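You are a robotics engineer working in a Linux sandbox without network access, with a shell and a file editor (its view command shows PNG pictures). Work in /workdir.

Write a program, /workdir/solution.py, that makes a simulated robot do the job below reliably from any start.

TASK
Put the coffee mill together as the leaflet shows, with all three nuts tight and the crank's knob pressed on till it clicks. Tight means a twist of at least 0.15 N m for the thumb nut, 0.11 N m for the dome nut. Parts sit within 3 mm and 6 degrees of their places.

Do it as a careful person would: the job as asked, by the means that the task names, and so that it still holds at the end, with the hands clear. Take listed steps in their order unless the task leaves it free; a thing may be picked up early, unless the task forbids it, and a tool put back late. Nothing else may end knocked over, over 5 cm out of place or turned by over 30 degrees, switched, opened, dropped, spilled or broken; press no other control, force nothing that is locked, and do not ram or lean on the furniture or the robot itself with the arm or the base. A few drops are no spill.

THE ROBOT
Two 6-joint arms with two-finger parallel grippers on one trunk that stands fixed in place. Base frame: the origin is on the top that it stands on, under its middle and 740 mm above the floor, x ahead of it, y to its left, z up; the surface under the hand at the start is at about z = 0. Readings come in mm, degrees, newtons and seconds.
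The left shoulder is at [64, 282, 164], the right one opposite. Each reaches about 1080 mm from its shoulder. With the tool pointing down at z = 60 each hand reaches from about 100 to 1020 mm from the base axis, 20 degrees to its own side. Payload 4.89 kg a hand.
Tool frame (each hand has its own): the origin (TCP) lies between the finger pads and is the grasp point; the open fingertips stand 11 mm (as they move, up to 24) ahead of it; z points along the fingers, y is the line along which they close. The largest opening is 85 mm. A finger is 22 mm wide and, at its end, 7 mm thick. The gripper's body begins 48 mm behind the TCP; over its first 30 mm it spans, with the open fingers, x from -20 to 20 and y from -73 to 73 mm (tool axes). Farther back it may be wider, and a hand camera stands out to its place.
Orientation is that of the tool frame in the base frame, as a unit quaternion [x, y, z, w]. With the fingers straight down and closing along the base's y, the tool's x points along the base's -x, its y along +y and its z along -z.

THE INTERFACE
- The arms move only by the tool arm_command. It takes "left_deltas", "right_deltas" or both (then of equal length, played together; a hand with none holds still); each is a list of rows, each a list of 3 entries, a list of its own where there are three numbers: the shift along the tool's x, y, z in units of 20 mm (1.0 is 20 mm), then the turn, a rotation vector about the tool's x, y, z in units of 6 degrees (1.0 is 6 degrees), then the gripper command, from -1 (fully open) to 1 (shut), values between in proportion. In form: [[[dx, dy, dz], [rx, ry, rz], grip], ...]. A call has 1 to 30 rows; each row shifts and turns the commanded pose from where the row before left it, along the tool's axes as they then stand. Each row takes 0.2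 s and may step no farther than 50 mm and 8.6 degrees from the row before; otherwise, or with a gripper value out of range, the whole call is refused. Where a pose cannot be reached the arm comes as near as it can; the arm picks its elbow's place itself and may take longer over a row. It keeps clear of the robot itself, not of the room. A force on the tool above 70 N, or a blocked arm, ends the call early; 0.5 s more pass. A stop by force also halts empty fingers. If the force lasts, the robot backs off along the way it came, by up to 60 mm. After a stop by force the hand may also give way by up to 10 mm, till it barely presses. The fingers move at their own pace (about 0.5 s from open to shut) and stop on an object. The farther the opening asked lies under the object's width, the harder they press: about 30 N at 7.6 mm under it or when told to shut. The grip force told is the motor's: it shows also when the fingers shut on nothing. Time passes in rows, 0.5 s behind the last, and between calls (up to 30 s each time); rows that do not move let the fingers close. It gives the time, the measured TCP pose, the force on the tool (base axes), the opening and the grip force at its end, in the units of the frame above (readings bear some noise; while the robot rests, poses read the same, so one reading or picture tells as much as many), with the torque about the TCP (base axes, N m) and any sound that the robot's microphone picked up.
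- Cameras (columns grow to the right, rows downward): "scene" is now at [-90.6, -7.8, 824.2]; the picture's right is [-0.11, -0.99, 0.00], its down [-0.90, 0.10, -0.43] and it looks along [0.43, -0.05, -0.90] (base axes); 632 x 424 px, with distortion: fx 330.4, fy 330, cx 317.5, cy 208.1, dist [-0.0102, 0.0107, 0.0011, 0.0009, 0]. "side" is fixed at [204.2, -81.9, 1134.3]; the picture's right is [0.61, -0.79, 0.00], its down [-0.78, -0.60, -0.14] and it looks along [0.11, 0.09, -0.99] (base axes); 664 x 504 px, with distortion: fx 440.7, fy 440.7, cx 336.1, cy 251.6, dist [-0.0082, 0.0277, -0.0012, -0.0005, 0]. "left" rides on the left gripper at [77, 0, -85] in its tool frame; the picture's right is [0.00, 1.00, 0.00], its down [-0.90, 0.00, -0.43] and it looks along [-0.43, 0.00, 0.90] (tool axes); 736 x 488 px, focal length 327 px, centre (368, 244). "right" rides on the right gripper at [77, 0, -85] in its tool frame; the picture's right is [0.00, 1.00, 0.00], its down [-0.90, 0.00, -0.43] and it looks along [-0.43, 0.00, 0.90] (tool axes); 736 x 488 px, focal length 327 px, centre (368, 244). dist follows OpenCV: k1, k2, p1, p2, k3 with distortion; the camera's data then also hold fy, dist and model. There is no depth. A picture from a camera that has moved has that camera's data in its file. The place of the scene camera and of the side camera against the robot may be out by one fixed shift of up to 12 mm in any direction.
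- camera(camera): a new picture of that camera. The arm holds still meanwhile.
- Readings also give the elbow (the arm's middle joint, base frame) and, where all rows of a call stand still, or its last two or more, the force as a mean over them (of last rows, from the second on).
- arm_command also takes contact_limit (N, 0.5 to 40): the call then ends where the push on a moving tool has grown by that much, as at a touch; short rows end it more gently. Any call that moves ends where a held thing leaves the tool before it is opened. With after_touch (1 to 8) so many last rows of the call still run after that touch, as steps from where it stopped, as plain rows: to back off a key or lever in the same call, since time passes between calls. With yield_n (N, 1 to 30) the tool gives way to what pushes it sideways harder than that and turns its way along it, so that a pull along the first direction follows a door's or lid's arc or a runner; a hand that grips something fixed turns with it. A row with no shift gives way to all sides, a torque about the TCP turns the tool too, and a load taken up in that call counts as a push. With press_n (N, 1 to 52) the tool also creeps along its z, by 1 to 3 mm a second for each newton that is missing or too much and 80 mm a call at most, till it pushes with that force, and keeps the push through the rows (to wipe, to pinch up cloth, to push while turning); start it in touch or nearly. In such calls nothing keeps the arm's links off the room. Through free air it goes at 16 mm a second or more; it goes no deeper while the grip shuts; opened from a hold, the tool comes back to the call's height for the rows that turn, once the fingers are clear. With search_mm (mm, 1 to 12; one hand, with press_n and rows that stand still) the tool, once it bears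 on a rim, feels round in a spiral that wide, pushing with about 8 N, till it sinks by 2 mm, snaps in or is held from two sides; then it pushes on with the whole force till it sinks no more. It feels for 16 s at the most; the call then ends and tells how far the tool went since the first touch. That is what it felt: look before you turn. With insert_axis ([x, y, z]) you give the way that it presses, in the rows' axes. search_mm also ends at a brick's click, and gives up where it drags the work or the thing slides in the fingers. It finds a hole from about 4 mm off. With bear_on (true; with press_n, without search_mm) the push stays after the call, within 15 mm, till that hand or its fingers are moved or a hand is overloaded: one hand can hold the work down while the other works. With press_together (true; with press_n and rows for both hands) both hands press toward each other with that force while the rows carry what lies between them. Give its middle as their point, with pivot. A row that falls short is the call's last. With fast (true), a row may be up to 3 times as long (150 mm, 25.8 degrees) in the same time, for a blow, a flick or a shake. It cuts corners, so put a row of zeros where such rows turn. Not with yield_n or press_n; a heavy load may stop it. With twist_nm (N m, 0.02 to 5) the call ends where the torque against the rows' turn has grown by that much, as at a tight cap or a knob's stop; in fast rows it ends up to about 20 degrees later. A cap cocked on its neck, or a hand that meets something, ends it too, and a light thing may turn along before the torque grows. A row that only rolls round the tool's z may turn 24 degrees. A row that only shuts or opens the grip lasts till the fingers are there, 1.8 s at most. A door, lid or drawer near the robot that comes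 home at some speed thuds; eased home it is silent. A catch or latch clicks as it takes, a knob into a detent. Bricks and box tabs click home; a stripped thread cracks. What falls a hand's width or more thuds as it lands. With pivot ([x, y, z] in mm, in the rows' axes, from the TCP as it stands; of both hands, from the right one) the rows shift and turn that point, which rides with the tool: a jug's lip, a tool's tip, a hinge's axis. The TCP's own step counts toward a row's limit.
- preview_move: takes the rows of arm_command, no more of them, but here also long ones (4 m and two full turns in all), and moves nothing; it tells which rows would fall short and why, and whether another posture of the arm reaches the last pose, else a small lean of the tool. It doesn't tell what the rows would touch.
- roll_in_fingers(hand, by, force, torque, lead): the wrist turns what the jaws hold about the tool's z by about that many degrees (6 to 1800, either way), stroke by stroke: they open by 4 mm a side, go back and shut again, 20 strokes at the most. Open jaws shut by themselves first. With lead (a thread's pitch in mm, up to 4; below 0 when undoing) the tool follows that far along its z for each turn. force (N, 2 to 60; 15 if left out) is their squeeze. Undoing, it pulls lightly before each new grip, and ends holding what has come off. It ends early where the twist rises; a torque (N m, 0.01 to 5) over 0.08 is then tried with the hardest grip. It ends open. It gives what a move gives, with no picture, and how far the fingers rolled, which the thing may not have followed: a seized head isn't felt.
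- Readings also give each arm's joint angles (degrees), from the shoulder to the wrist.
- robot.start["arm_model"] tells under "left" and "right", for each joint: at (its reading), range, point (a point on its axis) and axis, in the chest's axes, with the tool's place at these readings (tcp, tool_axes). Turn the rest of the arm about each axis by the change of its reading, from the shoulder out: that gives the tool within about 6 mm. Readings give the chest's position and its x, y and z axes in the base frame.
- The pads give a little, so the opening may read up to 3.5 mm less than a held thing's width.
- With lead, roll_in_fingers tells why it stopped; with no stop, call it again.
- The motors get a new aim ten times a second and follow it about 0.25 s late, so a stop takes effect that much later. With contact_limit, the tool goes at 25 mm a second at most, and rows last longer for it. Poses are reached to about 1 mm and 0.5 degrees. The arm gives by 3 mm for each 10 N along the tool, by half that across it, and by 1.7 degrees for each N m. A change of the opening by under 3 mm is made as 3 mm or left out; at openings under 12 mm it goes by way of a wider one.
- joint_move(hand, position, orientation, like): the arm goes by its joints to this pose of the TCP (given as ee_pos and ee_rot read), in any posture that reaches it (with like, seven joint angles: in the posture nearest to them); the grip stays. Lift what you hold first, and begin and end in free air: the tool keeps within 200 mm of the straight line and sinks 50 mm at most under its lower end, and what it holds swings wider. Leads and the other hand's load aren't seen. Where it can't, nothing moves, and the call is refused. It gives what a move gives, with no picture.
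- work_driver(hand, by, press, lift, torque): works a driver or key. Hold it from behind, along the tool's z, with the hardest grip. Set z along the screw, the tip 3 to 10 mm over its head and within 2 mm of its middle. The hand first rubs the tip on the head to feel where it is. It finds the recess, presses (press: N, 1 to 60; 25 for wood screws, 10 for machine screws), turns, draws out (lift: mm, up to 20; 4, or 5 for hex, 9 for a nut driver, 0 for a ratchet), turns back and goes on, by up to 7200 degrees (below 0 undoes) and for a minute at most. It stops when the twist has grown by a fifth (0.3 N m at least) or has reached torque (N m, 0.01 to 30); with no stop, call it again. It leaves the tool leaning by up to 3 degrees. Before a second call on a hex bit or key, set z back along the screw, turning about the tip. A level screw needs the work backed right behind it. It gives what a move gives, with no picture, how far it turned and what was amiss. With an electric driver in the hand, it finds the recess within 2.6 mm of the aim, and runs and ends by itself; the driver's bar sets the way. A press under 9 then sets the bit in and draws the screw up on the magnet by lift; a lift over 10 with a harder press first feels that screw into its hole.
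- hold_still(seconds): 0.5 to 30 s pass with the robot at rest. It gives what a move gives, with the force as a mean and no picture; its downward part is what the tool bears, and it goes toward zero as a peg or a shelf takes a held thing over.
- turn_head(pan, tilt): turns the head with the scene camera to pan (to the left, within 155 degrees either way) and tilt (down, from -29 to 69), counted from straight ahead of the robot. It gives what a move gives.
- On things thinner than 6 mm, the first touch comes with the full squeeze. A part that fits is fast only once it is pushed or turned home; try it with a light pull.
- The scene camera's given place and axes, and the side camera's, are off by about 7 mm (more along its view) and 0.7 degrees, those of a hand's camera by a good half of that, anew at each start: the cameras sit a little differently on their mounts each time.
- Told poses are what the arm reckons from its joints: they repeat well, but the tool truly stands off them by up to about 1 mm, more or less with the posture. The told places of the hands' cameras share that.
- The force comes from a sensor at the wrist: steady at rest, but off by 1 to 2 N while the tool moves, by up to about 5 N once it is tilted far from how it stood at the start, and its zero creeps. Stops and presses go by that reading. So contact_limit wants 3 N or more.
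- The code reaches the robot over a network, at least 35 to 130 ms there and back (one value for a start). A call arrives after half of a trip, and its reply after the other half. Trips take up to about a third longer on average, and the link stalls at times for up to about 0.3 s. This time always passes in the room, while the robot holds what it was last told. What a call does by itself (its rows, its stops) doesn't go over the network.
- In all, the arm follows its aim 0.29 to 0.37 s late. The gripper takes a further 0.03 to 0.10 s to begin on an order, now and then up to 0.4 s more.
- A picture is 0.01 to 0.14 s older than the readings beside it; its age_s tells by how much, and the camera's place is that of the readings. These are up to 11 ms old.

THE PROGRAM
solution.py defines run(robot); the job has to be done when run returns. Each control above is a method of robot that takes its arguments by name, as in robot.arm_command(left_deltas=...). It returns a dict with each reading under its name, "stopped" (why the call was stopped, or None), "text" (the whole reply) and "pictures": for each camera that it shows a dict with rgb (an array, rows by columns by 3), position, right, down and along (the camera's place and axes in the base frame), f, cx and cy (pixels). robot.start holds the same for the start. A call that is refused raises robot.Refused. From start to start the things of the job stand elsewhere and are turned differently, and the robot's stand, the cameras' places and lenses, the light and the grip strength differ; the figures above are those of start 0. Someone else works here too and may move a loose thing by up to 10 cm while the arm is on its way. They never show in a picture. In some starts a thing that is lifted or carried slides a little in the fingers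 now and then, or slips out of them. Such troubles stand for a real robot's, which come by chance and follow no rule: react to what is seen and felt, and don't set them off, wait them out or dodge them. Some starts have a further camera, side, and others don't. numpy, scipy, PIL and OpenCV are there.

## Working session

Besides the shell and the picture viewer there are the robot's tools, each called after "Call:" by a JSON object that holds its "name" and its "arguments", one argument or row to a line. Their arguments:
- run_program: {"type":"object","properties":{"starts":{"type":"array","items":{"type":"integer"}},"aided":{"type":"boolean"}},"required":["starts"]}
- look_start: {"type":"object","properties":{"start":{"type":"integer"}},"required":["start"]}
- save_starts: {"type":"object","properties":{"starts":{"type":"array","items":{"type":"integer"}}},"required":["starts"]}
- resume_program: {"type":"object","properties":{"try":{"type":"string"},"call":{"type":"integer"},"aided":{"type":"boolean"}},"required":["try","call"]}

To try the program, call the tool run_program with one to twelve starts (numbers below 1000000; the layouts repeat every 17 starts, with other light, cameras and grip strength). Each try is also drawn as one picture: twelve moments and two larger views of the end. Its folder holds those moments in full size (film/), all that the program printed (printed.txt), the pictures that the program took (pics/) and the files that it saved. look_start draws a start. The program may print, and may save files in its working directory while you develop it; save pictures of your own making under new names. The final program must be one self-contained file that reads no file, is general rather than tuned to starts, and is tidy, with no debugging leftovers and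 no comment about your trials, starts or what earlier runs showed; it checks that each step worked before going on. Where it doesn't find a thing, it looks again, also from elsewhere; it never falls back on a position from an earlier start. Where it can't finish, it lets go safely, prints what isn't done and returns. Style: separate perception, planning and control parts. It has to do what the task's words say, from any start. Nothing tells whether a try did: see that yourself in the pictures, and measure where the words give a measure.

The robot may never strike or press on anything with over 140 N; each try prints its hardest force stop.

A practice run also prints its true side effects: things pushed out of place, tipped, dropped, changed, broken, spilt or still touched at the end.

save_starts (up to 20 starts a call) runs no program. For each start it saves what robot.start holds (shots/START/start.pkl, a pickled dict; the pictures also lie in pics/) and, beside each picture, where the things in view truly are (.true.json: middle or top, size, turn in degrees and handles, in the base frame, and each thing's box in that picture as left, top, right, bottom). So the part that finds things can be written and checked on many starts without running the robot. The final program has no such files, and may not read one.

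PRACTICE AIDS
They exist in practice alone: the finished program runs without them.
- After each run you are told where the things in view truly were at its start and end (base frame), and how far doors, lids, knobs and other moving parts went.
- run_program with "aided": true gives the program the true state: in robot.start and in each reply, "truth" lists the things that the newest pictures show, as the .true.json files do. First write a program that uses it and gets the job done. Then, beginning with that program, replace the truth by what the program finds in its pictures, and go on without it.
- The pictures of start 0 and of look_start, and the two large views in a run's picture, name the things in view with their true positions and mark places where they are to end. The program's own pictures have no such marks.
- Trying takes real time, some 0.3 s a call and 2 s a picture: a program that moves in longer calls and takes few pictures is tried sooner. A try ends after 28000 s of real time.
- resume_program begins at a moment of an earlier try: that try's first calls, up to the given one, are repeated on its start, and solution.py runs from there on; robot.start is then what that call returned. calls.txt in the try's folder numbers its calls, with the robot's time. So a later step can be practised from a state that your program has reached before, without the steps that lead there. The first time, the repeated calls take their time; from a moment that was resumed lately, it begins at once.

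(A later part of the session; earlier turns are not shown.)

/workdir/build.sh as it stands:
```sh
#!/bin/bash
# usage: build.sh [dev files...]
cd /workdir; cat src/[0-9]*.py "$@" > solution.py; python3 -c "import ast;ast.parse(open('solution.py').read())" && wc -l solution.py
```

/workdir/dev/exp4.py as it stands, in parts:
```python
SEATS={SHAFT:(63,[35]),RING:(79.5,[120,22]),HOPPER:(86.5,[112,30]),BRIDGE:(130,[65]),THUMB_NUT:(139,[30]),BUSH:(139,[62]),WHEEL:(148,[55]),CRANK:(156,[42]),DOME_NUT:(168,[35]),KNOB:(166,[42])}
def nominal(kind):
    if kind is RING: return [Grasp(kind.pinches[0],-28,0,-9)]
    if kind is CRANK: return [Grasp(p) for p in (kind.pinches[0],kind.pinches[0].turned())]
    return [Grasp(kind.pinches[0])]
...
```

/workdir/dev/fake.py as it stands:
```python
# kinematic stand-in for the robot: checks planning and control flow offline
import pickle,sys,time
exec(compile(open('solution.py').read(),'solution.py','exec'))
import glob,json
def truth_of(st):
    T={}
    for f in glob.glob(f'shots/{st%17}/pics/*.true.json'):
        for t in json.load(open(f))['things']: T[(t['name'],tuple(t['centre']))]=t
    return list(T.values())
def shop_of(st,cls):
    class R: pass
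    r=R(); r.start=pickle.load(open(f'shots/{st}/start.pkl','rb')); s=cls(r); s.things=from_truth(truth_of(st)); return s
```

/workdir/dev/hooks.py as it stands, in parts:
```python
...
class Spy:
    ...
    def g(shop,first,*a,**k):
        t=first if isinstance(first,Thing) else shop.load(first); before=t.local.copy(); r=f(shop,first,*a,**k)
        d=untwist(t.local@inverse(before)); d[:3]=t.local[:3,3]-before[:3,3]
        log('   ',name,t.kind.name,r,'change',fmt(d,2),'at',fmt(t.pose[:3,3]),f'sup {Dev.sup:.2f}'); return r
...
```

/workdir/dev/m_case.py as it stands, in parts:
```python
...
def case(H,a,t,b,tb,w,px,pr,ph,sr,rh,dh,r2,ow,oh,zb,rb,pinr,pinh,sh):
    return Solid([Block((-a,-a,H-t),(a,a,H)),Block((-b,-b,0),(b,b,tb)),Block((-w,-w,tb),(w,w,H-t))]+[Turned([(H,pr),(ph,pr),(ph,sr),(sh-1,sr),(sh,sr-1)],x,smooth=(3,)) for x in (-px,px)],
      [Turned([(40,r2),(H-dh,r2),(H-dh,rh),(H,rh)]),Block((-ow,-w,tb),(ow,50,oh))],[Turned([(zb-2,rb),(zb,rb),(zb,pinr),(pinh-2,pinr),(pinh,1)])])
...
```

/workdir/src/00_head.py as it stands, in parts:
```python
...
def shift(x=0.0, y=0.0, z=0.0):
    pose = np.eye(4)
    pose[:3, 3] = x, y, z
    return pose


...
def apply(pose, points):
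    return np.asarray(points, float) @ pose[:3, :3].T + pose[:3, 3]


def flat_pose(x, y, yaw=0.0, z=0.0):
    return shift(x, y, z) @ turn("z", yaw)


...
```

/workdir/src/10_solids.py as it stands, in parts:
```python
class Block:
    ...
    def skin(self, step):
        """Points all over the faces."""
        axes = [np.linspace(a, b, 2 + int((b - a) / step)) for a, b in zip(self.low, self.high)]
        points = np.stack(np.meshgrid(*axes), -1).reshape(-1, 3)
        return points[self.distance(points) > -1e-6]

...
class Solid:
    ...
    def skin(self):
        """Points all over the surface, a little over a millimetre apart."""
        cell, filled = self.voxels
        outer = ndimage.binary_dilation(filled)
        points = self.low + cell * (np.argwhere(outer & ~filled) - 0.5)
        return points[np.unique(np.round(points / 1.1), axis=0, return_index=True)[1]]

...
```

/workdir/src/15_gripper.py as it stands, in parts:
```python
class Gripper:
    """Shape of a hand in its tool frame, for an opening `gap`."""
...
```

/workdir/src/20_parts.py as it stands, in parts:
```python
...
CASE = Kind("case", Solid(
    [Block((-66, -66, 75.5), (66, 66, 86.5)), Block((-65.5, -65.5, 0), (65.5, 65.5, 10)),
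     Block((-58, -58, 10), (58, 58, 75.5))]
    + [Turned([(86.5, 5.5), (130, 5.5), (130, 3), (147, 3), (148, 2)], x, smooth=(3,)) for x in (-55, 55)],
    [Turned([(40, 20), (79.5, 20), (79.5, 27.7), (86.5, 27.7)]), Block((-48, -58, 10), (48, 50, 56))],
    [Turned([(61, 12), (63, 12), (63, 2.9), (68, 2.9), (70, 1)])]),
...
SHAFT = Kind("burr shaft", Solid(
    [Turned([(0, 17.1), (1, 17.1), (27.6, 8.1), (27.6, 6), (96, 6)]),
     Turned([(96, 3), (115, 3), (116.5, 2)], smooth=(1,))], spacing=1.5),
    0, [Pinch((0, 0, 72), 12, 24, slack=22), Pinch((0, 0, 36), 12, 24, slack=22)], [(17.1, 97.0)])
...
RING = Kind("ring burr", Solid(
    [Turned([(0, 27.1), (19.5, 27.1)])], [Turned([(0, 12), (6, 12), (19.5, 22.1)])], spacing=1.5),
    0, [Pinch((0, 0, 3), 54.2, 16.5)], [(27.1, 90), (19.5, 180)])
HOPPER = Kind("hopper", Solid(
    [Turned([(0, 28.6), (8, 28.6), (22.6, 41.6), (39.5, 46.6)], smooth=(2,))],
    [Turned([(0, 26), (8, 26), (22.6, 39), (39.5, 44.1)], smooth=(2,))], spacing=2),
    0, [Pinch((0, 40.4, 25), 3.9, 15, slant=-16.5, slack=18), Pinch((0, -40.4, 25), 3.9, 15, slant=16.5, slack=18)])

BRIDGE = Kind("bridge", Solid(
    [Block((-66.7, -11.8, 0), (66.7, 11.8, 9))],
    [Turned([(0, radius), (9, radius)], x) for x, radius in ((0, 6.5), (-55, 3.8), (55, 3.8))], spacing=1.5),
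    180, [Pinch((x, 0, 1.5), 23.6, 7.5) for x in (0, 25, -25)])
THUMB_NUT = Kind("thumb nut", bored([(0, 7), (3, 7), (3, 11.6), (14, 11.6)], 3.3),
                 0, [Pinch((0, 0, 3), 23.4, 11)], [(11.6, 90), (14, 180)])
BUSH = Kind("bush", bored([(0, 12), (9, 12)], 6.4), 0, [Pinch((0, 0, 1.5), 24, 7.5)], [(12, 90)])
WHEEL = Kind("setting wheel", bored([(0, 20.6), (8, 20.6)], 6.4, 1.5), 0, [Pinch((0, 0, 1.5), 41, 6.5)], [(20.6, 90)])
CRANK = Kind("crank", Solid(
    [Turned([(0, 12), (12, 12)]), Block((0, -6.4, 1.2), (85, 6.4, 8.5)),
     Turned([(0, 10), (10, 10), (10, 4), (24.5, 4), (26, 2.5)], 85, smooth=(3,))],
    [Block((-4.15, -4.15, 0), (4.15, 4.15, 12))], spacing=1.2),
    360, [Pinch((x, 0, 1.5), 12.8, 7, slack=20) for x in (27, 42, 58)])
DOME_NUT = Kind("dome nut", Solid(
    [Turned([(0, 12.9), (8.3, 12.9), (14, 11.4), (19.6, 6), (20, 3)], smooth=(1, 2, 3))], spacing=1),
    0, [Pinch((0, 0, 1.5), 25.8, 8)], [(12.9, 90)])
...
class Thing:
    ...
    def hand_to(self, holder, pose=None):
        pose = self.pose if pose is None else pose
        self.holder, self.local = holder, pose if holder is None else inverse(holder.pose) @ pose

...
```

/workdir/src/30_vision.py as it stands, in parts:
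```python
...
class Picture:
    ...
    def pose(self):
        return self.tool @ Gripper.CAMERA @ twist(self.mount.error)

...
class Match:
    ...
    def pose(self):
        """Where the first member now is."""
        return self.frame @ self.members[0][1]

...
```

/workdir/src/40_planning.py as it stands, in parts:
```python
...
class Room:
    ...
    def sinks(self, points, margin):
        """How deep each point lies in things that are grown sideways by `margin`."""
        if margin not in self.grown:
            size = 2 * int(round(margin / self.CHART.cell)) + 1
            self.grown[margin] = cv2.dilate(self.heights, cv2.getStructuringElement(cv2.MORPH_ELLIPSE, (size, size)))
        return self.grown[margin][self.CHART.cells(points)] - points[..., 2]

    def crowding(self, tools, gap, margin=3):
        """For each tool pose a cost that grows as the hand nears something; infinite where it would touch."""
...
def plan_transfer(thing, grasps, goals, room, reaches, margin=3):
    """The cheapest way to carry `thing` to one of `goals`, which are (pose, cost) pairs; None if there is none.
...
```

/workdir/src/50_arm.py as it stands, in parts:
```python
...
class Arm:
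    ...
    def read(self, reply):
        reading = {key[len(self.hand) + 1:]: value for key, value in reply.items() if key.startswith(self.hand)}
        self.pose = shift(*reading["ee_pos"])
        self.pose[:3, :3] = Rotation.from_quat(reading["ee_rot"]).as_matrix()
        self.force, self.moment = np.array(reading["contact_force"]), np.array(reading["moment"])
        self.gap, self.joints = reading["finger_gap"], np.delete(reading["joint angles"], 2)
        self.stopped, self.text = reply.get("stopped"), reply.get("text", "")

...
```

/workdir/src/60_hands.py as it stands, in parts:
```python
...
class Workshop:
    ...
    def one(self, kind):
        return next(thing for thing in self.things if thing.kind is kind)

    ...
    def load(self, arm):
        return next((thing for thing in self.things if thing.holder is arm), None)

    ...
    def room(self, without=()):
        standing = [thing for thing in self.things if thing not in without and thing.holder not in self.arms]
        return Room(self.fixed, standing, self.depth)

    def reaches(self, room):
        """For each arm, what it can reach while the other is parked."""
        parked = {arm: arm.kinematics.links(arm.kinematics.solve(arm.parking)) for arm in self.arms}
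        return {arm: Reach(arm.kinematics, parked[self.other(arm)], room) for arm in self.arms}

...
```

```bash
cd /workdir; python3 - <<'EOF'
exec(open('dev/fake.py').read())
s=shop_of(5,Exp); case=s.one(CASE)
for kind in (SHAFT,RING): s.one(kind).hand_to(case,case.pose@shift(z=SEATS[kind][0]))
th=s.one(HOPPER); room=s.room([th]); g=nominal(HOPPER)[0]; print(g.tool.round(2))
print(room.crowding([th.pose@sp@g.tool for sp in HOPPER.spins],g.opening).round(1))
print(room.crowding([case.pose@shift(z=86.5)@sp@g.tool for sp in HOPPER.spins],g.opening,2).round(1))
P=apply(case.pose@shift(z=86.5)@g.tool,Gripper.skin(22)); k=room.sinks(P,2)>-0.6; print(Gripper.skin(22)[k].round())
EOF
```

```text
[[-1.   -0.    0.   -0.  ]
 [ 0.    0.96  0.28 33.49]
 [-0.    0.28 -0.96 48.33]
 [ 0.    0.    0.    1.  ]]
[0.  0.  0.  0.  0.  0.2 0.2 0.2 0.  0.  0.  0.  0.  0.  0.  0.  0.  0.
 0.  0.  0.  0.  0.  0. ]
[inf inf inf inf inf inf inf inf inf inf inf inf inf inf inf inf inf inf
 inf inf inf inf inf inf]
[[ -3. -28. -16.]
 [ -3. -28.  -9.]
 [ -3. -28.  -3.]
 [  3. -28. -16.]
 [  3. -28.  -9.]
 [  3. -28.  -3.]
 [  8. -28. -16.]
 [ -3. -23. -16.]
 [  3. -23. -16.]
 [ -7. -35. -14.]
 [  0. -35. -14.]
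 [  7. -35. -14.]
 [ -7. -28. -31.]
 [ -7. -28. -14.]
 [  0. -28. -31.]
 [  0. -28. -14.]
 [  7. -28. -31.]
 [  7. -28. -14.]
 [  0. -21. -31.]
 [ -7. -32. -24.]
 [  0. -32. -24.]
 [  7. -32. -24.]
 [ -7. -25. -24.]
 [  0. -25. -44.]
 [  0. -25. -24.]
 [  7. -25. -24.]
 [  0. -18. -44.]
 [  0. -25. -42.]
 [  0. -18. -42.]
 [  0. -25. -48.]
 [  0. -18. -48.]]
```

```bash
cd /workdir; sed -i 's/\[Pinch((0, 40.4, 25), 3.9, 15, slant=-16.5, slack=18), Pinch((0, -40.4, 25), 3.9, 15, slant=16.5, slack=18)\]/[Pinch((0, side * 40.4, 25), 3.9, 15, slant=side * 16.5) for side in (1, -1)]/' src/20_parts.py; ./build.sh dev/hooks.py dev/exp4.py; python3 - <<'EOF'
exec(open('dev/fake.py').read())
for st in range(17):
    s=shop_of(st,Exp); case=s.one(CASE); out=[]; t0=time.time()
    for kind,x in ((SHAFT,0),(RING,0),(HOPPER,0),(BRIDGE,0),(THUMB_NUT,55),(THUMB_NUT,-55),(BUSH,0),(WHEEL,0),(CRANK,0),(DOME_NUT,0)):
        th=[t for t in s.things if t.kind is kind and t.holder is None]
        if not th: out.append('-'); continue
        th=th[0]; room=s.room([th]); seat=flat_pose(x,0,90*(kind is CRANK),SEATS[kind][0])
        p=plan_transfer(th,nominal(kind),[(case.pose@seat@sp,0.) for sp in kind.spins],room,s.reaches(room),2)
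        out.append(f'{kind.name[:4]}:'+(f'{p.arm.hand[0]}{p.cost:.1f}' if p else 'NONE')); th.hand_to(case,case.pose@seat)
    print(st,' '.join(out),round(time.time()-t0,1))
EOF
```

```text
1242 solution.py
0 burr:r3.0 ring:r6.9 hopp:r1.5 brid:r3.7 thum:r1.4 thum:r1.2 bush:NONE sett:l1.8 cran:NONE dome:r1.6 6.6
1 burr:l0.7 ring:NONE hopp:r1.5 brid:r2.1 thum:l1.3 thum:r1.7 bush:l2.3 sett:NONE cran:NONE dome:r2.3 1.8
2 burr:l0.6 ring:NONE hopp:l1.5 brid:l2.2 thum:l1.3 thum:r1.6 bush:NONE sett:NONE cran:r1.8 dome:r3.9 1.9
3 burr:r1.7 ring:l4.2 hopp:r1.4 brid:l2.1 thum:l1.6 thum:r1.3 bush:l2.4 sett:r1.8 cran:NONE dome:r1.5 2.1
4 burr:NONE ring:r4.5 hopp:l1.4 brid:r2.1 thum:NONE thum:l1.3 bush:l2.0 sett:r2.0 cran:l2.1 dome:l1.5 1.9
5 burr:r0.9 ring:r4.4 hopp:l1.4 brid:l2.0 thum:r1.3 thum:l1.3 bush:l2.0 sett:l1.6 cran:r2.1 dome:r1.9 2.1
6 burr:r0.6 ring:r4.7 hopp:r1.7 brid:l2.0 thum:r1.3 thum:NONE bush:NONE sett:l1.6 cran:r2.3 dome:l1.5 2.0
7 burr:NONE ring:NONE hopp:l1.5 brid:r2.1 thum:r4.1 thum:l3.8 bush:l1.9 sett:NONE cran:NONE dome:NONE 1.7
8 burr:r0.8 ring:r5.2 hopp:r2.1 brid:r2.7 thum:l1.5 thum:l1.3 bush:l2.2 sett:r2.2 cran:NONE dome:l1.6 2.1
9 burr:l0.7 ring:l4.1 hopp:l1.3 brid:l2.1 thum:l1.4 thum:l1.4 bush:r2.0 sett:NONE cran:NONE dome:NONE 2.3
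10 burr:r1.0 ring:r5.3 hopp:r1.5 brid:l2.2 thum:l1.4 thum:l1.5 bush:l2.0 - cran:NONE dome:l1.5 2.3
11 burr:l0.7 ring:NONE hopp:r1.5 brid:l2.2 thum:NONE thum:l1.3 bush:r2.1 sett:l1.7 cran:NONE dome:NONE 1.9
12 burr:l0.7 ring:r4.7 hopp:r1.3 brid:r2.5 thum:l1.4 thum:l2.1 bush:r1.9 sett:r1.9 cran:r5.3 dome:NONE 1.9
13 burr:l0.7 ring:NONE hopp:l1.3 brid:l2.1 thum:l1.3 thum:l1.2 bush:l2.8 sett:l1.6 cran:NONE dome:l1.6 2.2
14 burr:r0.7 ring:l6.0 hopp:r1.6 brid:r2.1 thum:NONE thum:l1.6 bush:r1.9 sett:l1.8 cran:r1.7 dome:r1.6 2.3
15 burr:r1.0 ring:r4.9 hopp:r1.4 brid:l2.4 thum:r1.5 thum:l1.3 bush:l2.8 sett:l1.8 cran:NONE dome:NONE 2.2
16 burr:l0.6 ring:NONE hopp:l1.4 brid:NONE thum:NONE thum:l1.5 bush:l2.1 sett:l3.4 cran:l2.3 dome:NONE 1.8
```

Call:
{"name": "run_program", "arguments": {
  "starts": [5,3,8,14],
  "aided": true
}}

```text
start 5: the program ran to its end; ended at 0 s after 0 calls; force stops 0; side effects: none; picture: runs/010_start5/film.png
truly, at the start (base frame, mm): coffee mill case middle [346.0, -7.0, 74.0], turned 57.0 degrees; grounds drawer middle [81.0, 187.0, 23.0], turned 47.0 degrees; burr shaft middle [399.0, -381.0, 58.0], turned -173.0 degrees; ring burr middle [234.0, -341.0, 10.0], turned -92.0 degrees; copper hopper middle [386.0, -177.0, 20.0], turned -77.0 degrees; mill bridge middle [496.0, 263.0, 5.0], turned 63.0 degrees; nylon bush middle [374.0, 123.0, 5.0], turned 12.0 degrees; setting wheel middle [198.0, -75.0, 4.0], turned -136.0 degrees; mill crank middle [321.0, 233.0, 13.0], turned 74.0 degrees; thumb nut middle [472.0, 49.0, 7.0], turned 27.0 degrees; thumb nut middle [223.0, 10.0, 7.0], turned 89.0 degrees; dome nut middle [224.0, -160.0, 10.0], turned 116.0 degrees; crank knob middle [478.0, -320.0, 15.0],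 turned 117.0 degrees; mill leaflet middle [619.0, -90.0, 133.0], turned -90.0 degrees
truly, at the end (base frame, mm): coffee mill case middle [346.0, -7.0, 74.0], turned 57.0 degrees; grounds drawer middle [81.0, 187.0, 23.0], turned 47.0 degrees; burr shaft middle [399.0, -381.0, 58.0], turned -173.0 degrees; ring burr middle [234.0, -341.0, 10.0], turned -92.0 degrees; copper hopper middle [386.0, -177.0, 20.0], turned -77.0 degrees; mill bridge middle [496.0, 263.0, 5.0], turned 63.0 degrees; nylon bush middle [374.0, 123.0, 5.0], turned 12.0 degrees; setting wheel middle [198.0, -75.0, 4.0], turned -136.0 degrees; mill crank middle [321.0, 233.0, 13.0], turned 74.0 degrees; thumb nut middle [472.0, 49.0, 7.0], turned 27.0 degrees; thumb nut middle [223.0, 10.0, 7.0], turned 89.0 degrees; dome nut middle [224.0, -160.0, 10.0], turned 116.0 degrees; crank knob middle [478.0, -320.0, 15.0], turned 117.0 degrees; mill leaflet middle [619.0, -90.0, 133.0], turned -90.0 degrees
StepFailed('the right arm has no clear way to [ 430. -470.  380.]')

start 3: the program ran to its end; ended at 8 s after 1 calls; force stops 0; side effects: none; picture: runs/010_start3/film.png
truly, at the start (base frame, mm): coffee mill case middle [346.0, 45.0, 74.0], turned -99.0 degrees; grounds drawer middle [192.0, 4.0, 23.0], turned 178.0 degrees; burr shaft middle [87.0, -37.0, 58.0], turned -69.0 degrees; ring burr middle [418.0, 175.0, 10.0], turned -77.0 degrees; copper hopper middle [435.0, -94.0, 20.0], turned -91.0 degrees; mill bridge middle [426.0, 444.0, 5.0], turned 3.0 degrees; nylon bush middle [202.0, 153.0, 5.0], turned -90.0 degrees; setting wheel middle [335.0, -199.0, 4.0], turned 146.0 degrees; mill crank middle [168.0, 252.0, 13.0], turned 173.0 degrees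; thumb nut middle [377.0, 382.0, 7.0], turned 9.0 degrees; thumb nut middle [300.0, 209.0, 7.0], turned 30.0 degrees; dome nut middle [457.0, -181.0, 10.0], turned -179.0 degrees; crank knob middle [186.0, -221.0, 15.0], turned 17.0 degrees; spacer sleeve middle [445.0, 585.0, 22.0], turned 90.0 degrees; mill leaflet middle [623.0, 61.0, 133.0], turned -88.0 degrees; carousel leaflet middle [636.0, 840.0, 133.0], turned -90.0 degrees
truly, at the end (base frame, mm): coffee mill case middle [346.0, 45.0, 74.0], turned -99.0 degrees; grounds drawer middle [192.0, 4.0, 23.0], turned 178.0 degrees; burr shaft middle [87.0, -37.0, 58.0], turned -69.0 degrees; ring burr middle [418.0, 175.0, 10.0], turned -77.0 degrees; copper hopper middle [435.0, -94.0, 20.0], turned -91.0 degrees; mill bridge middle [426.0, 444.0, 5.0], turned 3.0 degrees; nylon bush middle [202.0, 153.0, 5.0], turned -90.0 degrees; setting wheel middle [335.0, -199.0, 4.0], turned 146.0 degrees; mill crank middle [168.0, 252.0, 13.0], turned 173.0 degrees; thumb nut middle [377.0, 382.0, 7.0], turned 9.0 degrees; thumb nut middle [300.0, 209.0, 7.0], turned 30.0 degrees; dome nut middle [457.0, -181.0, 10.0], turned -179.0 degrees; crank knob middle [186.0, -221.0, 15.0], turned 17.0 degrees; spacer sleeve middle [445.0, 585.0, 22.0], turned 90.0 degrees; tap leaflet middle [434.0, -670.0, 133.0], turned -90.0 degrees; carousel leaflet middle [636.0, 840.0, 133.0], turned -90.0 degrees
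StepFailed('the left arm has no clear way to [346.  45. 210.]')

start 8: the program ran to its end; ended at 0 s after 0 calls; force stops 0; side effects: none; picture: runs/010_start8/film.png
truly, at the start (base frame, mm): coffee mill case middle [321.0, -197.0, 74.0], turned -38.0 degrees; grounds drawer middle [279.0, 180.0, 23.0], turned 172.0 degrees; burr shaft middle [188.0, -138.0, 58.0], turned -114.0 degrees; ring burr middle [118.0, -282.0, 10.0], turned 62.0 degrees; copper hopper middle [214.0, -440.0, 20.0], turned 61.0 degrees; mill bridge middle [317.0, 288.0, 5.0], turned -5.0 degrees; nylon bush middle [167.0, 108.0, 5.0], turned 12.0 degrees; setting wheel middle [94.0, -121.0, 4.0], turned -67.0 degrees; mill crank middle [91.0, 205.0, 13.0], turned 122.0 degrees; thumb nut middle [375.0, 203.0, 7.0], turned -4.0 degrees; thumb nut middle [315.0, -11.0, 7.0], turned -12.0 degrees; dome nut middle [298.0, 62.0, 10.0], turned 133.0 degrees; crank knob middle [439.0, -410.0, 15.0], turned 136.0 degrees; mill leaflet middle [553.0, -58.0, 133.0], turned -96.0 degrees; tap leaflet middle [384.0, -770.0, 133.0], turned -90.0 degrees
truly, at the end (base frame, mm): coffee mill case middle [321.0, -197.0, 74.0], turned -38.0 degrees; grounds drawer middle [279.0, 180.0, 23.0], turned 172.0 degrees; burr shaft middle [188.0, -138.0, 58.0], turned -114.0 degrees; ring burr middle [118.0, -282.0, 10.0], turned 62.0 degrees; copper hopper middle [214.0, -440.0, 20.0], turned 61.0 degrees; mill bridge middle [317.0, 288.0, 5.0], turned -5.0 degrees; nylon bush middle [167.0, 108.0, 5.0], turned 12.0 degrees; setting wheel middle [94.0, -121.0, 4.0], turned -67.0 degrees; mill crank middle [91.0, 205.0, 13.0], turned 122.0 degrees; thumb nut middle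 [375.0, 203.0, 7.0], turned -4.0 degrees; thumb nut middle [315.0, -11.0, 7.0], turned -12.0 degrees; dome nut middle [298.0, 62.0, 10.0], turned 133.0 degrees; crank knob middle [439.0, -410.0, 15.0], turned 136.0 degrees; mill leaflet middle [553.0, -58.0, 133.0], turned -96.0 degrees; tap leaflet middle [384.0, -770.0, 133.0], turned -90.0 degrees
StepFailed('the right arm has no clear way to [ 430. -470.  380.]')

start 14: the program ran to its end; ended at 54 s after 26 calls; force stops 0; side effects: none; picture: runs/010_start14/film.png
truly, at the start (base frame, mm): coffee mill case middle [274.0, 35.0, 74.0], turned 6.0 degrees; grounds drawer middle [333.0, 229.0, 23.0], turned 104.0 degrees; burr shaft middle [400.0, -136.0, 58.0], turned 42.0 degrees; ring burr middle [136.0, -13.0, 10.0], turned -62.0 degrees; copper hopper middle [532.0, -378.0, 20.0], turned -23.0 degrees; mill bridge middle [515.0, 275.0, 5.0], turned 170.0 degrees; nylon bush middle [490.0, 194.0, 5.0], turned 73.0 degrees; setting wheel middle [344.0, -327.0, 4.0], turned 69.0 degrees; mill crank middle [435.0, 91.0, 13.0], turned 82.0 degrees; thumb nut middle [145.0, 261.0, 7.0], turned -55.0 degrees; thumb nut middle [225.0, 155.0, 7.0], turned -15.0 degrees; dome nut middle [414.0, -218.0, 10.0], turned 96.0 degrees; crank knob middle [219.0, -262.0, 15.0], turned 17.0 degrees; mill leaflet middle [632.0, -20.0, 133.0], turned -90.0 degrees; espresso coffee pod middle [345.0, 483.0, 22.0], turned -64.0 degrees; spacer sleeve middle [445.0, 535.0, 22.0], turned 90.0 degrees
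truly, at the end (base frame, mm): coffee mill case middle [274.0, 35.0, 74.0], turned 6.0 degrees; grounds drawer middle [333.0, 229.0, 23.0], turned 104.0 degrees; burr shaft middle [274.0, 35.0, 120.0], turned 95.0 degrees; ring burr middle [136.0, -13.0, 10.0], turned -62.0 degrees; copper hopper middle [532.0, -378.0, 20.0], turned -23.0 degrees; mill bridge middle [515.0, 275.0, 5.0], turned 170.0 degrees; nylon bush middle [490.0, 194.0, 5.0], turned 73.0 degrees; setting wheel middle [344.0, -327.0, 4.0], turned 69.0 degrees; mill crank middle [435.0, 91.0, 13.0], turned 82.0 degrees; thumb nut middle [145.0, 261.0, 7.0], turned -55.0 degrees; thumb nut middle [225.0, 155.0, 7.0], turned -15.0 degrees; dome nut middle [414.0, -218.0, 10.0], turned 96.0 degrees; crank knob middle [219.0, -262.0, 15.0], turned 17.0 degrees; spacer sleeve middle [445.0, 535.0, 22.0], turned 90.0 degrees; espresso coffee pod middle [345.0, 483.0, 22.0], turned -64.0 degrees; mill leaflet middle [632.0, -20.0, 133.0], turned -90.0 degrees
burr shaft -0.2
StepFailed('no plan ring burr')
```

```bash
cd /workdir; cut -c1-260 runs/010_start14/log.txt | head -50; python3 - <<'EOF'
import pickle
print([[round(pickle.load(open(f'shots/{s}/start.pkl','rb'))[h+'_ee_pos'][0]) for h in('left','right')] for s in range(17)])
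EOF
```

```text
[1 8s] arm_ r 13  pos (429.4 -470.2 380.5) F (0.2 -0.1 0.1) M (0.02 0.02 0.01) gap 85.2 | right joints allow a turn about the tool's z of: [200.0, -140.0]
[2 13s] arm_ l 20  pos (274.4 35.2 209.6) F (-0.4 0.2 0.2) M (-0.04 -0.05 -0.01) gap 85.2 | left joints allow a turn about the tool's z of: [100.0, -240.0]
[3 13s] camera left
[4 16s] arm_ l 13  pos (274.4 35.3 209.4) F (-0.6 0.4 -0.3) M (-0.05 -0.06 0.02) gap 85.2 | left joints allow a turn about the tool's z of: [170.0, -170.0]
[5 16s] camera left
[6 20s] arm_ l 13  pos (274.3 35.3 209.8) F (-0.3 0.4 -0.3) M (-0.05 -0.05 0.00) gap 85.2 | left joints allow a turn about the tool's z of: [240.0, -100.0]
[7 20s] camera left
[7 20s] fingers (0.79 3.65 -3.29 -0.01 -0.10 -0.17)
[7 20s]     spot case True change (0.66 1.44 -3.21 0.00 -0.00 -0.19) at (274.7 36.4 -3.2) sup 0.75
[7 20s] mount (0.81 2.84 -3.05 -0.47 -0.13 -0.21) case (274.74 36.47 -1.68 0.38 0.08 5.71)
[8 25s] arm_ l 16  pos (430.9 469.6 380.7) F (-0.3 0.0 0.1) M (-0.02 -0.05 0.00) gap 85.2 | left joints allow a turn about the tool's z of: [140.0, -200.0]
[9 29s] arm_ r 18  pos (274.4 35.8 210.6) F (0.5 -0.6 0.1) M (0.10 0.05 0.02) gap 85.2 | right joints allow a turn about the tool's z of: [100.0, -240.0]
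[10 29s] camera right
[11 33s] arm_ r 13  pos (274.6 36.3 210.6) F (0.3 -0.4 0.4) M (0.07 0.04 0.02) gap 85.2 | right joints allow a turn about the tool's z of: [170.0, -170.0]
[12 33s] camera right
[13 36s] arm_ r 13  pos (274.4 36.2 210.4) F (0.1 -0.7 0.0) M (0.10 0.02 0.02) gap 85.2 | right joints allow a turn about the tool's z of: [240.0, -100.0]
[14 36s] camera right
[14 36s] fingers (-0.55 -0.01 0.71 0.11 -0.05 -0.01)
[14 36s]     spot case True change (0.14 -0.43 0.55 0.00 0.00 -0.01) at (274.9 36.0 -1.1) sup 0.77
[14 36s] mount (-0.56 -0.23 0.79 -0.02 -0.03 0.02) case (274.68 36.24 -0.60 0.10 0.11 5.71)
[14 36s] CHECKPOINT cal
[14 36s] PLAN burr shaft ('right', np.float64(0.6), 117, 171) 0.22
[15 38s] arm_ r 1  pos (274.4 36.2 210.4) F (0.1 -1.0 0.2) M (0.14 0.00 0.02) gap 85.2 | right joints allow a turn about the tool's z of: [240.0, -100.0]
[16 40s] arm_ r 7  pos (399.2 -136.6 161.4) F (-0.2 -0.1 0.2) M (0.02 -0.01 0.01) gap 34.4 | right joints allow a turn about the tool's z of: [270.0, -80.0]
[17 40s] camera right
[17 40s]     spot burr shaft True change (1.07 0.17 -0.03 0.00 -0.00 0.00) at (401.1 -135.8 -0.0) sup 0.65
[18 44s] arm_ r 14 {'contact_limit': 8.0} pos (400.5 -136.5 97.1) F (-0.2 -0.5 0.3) M (0.07 -0.02 0.03) gap 34.4 | right joints allow a turn about the tool's z of: [270.0, -80.0]
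[19 46s] arm_ r 1  pos (400.5 -136.5 97.2) F (-0.9 -0.6 1.0) M (0.06 -0.07 0.01) gap 12.0 | right joints allow a turn about the tool's z of: [270.0, -80.0]
[20 49s] arm_ r 13  pos (274.4 35.9 195.3) F (0.2 -0.5 -1.9) M (0.06 0.02 0.03) gap 12.0 | right joints allow a turn about the tool's z of: [290.0, -50.0]
[21 49s] camera right
[21 49s]     gauge burr shaft None change (-1.08 0.02 0.70 0.01 0.21 0.00) at (273.6 35.9 97.9) sup 0.65
[21 49s]     spot case True change (-0.11 -0.02 -0.47 -0.00 -0.00 -0.01) at (274.6 36.2 -1.1) sup 0.70
[22 52s] arm_ r 9 {'contact_limit': 5.0} pos (275.4 35.7 159.5) F (0.2 -0.7 -1.1) M (0.10 0.03 0.02) gap 12.0 | right joints allow a turn about the tool's z of: [290.0, -50.0] / stopped in row 9 (right hand): the force on the tool changed by as much as was ask
[22 52s] HEIGHT burr shaft -0.3
[23 52s] camera right
[24 53s] arm_ r 1  pos (275.4 35.8 159.6) F (0.3 -0.7 0.5) M (0.10 0.03 0.03) gap 34.0 | right joints allow a turn about the tool's z of: [290.0, -50.0]
[25 54s] arm_ r 2  pos (275.3 35.5 219.2) F (-0.1 -0.6 -0.1) M (0.09 -0.01 -0.01) gap 34.0 | right joints allow a turn about the tool's z of: [290.0, -50.0]
[26 54s] camera right
[26 54s]     spot case True change (-0.75 -0.23 -0.41 -0.00 0.00 0.31) at (273.8 36.0 -1.5) sup 0.69
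[26 54s] CHECKPOINT shaft
[26 54s] PLAN ring burr None 0.03
[26 54s] Traceback (most recent call last):
  File "solution.py", line 1240, in run
    arm,seat,h=shop.fit(shop.one(kind)); print(kind.name,round(h(),1)); shop.done(arm,seat); checkpoint(shop,kind.name.split()[-1])
               ~~~~~~~~^^^^^^^^^^^^^^^^
  File "solution.py", line 1220, in fit
    if plan is None: raise StepFailed('no plan '+kind.name)
                     ^^^^^^^^^^^^^^^^^^^^^^^^^^^^^^^^^^^^^^
<run_path>.StepFailed: no plan ring burr

[[564, 524], [535, 504], [560, 517], [569, 471], [593, 258], [551, 556], [578, 652], [595, 538], [474, 545], [466, 525], [472, 608], [587, 616], [528, 571], [538, 510], [484, 542], [554, 526], [561, 497]]
```

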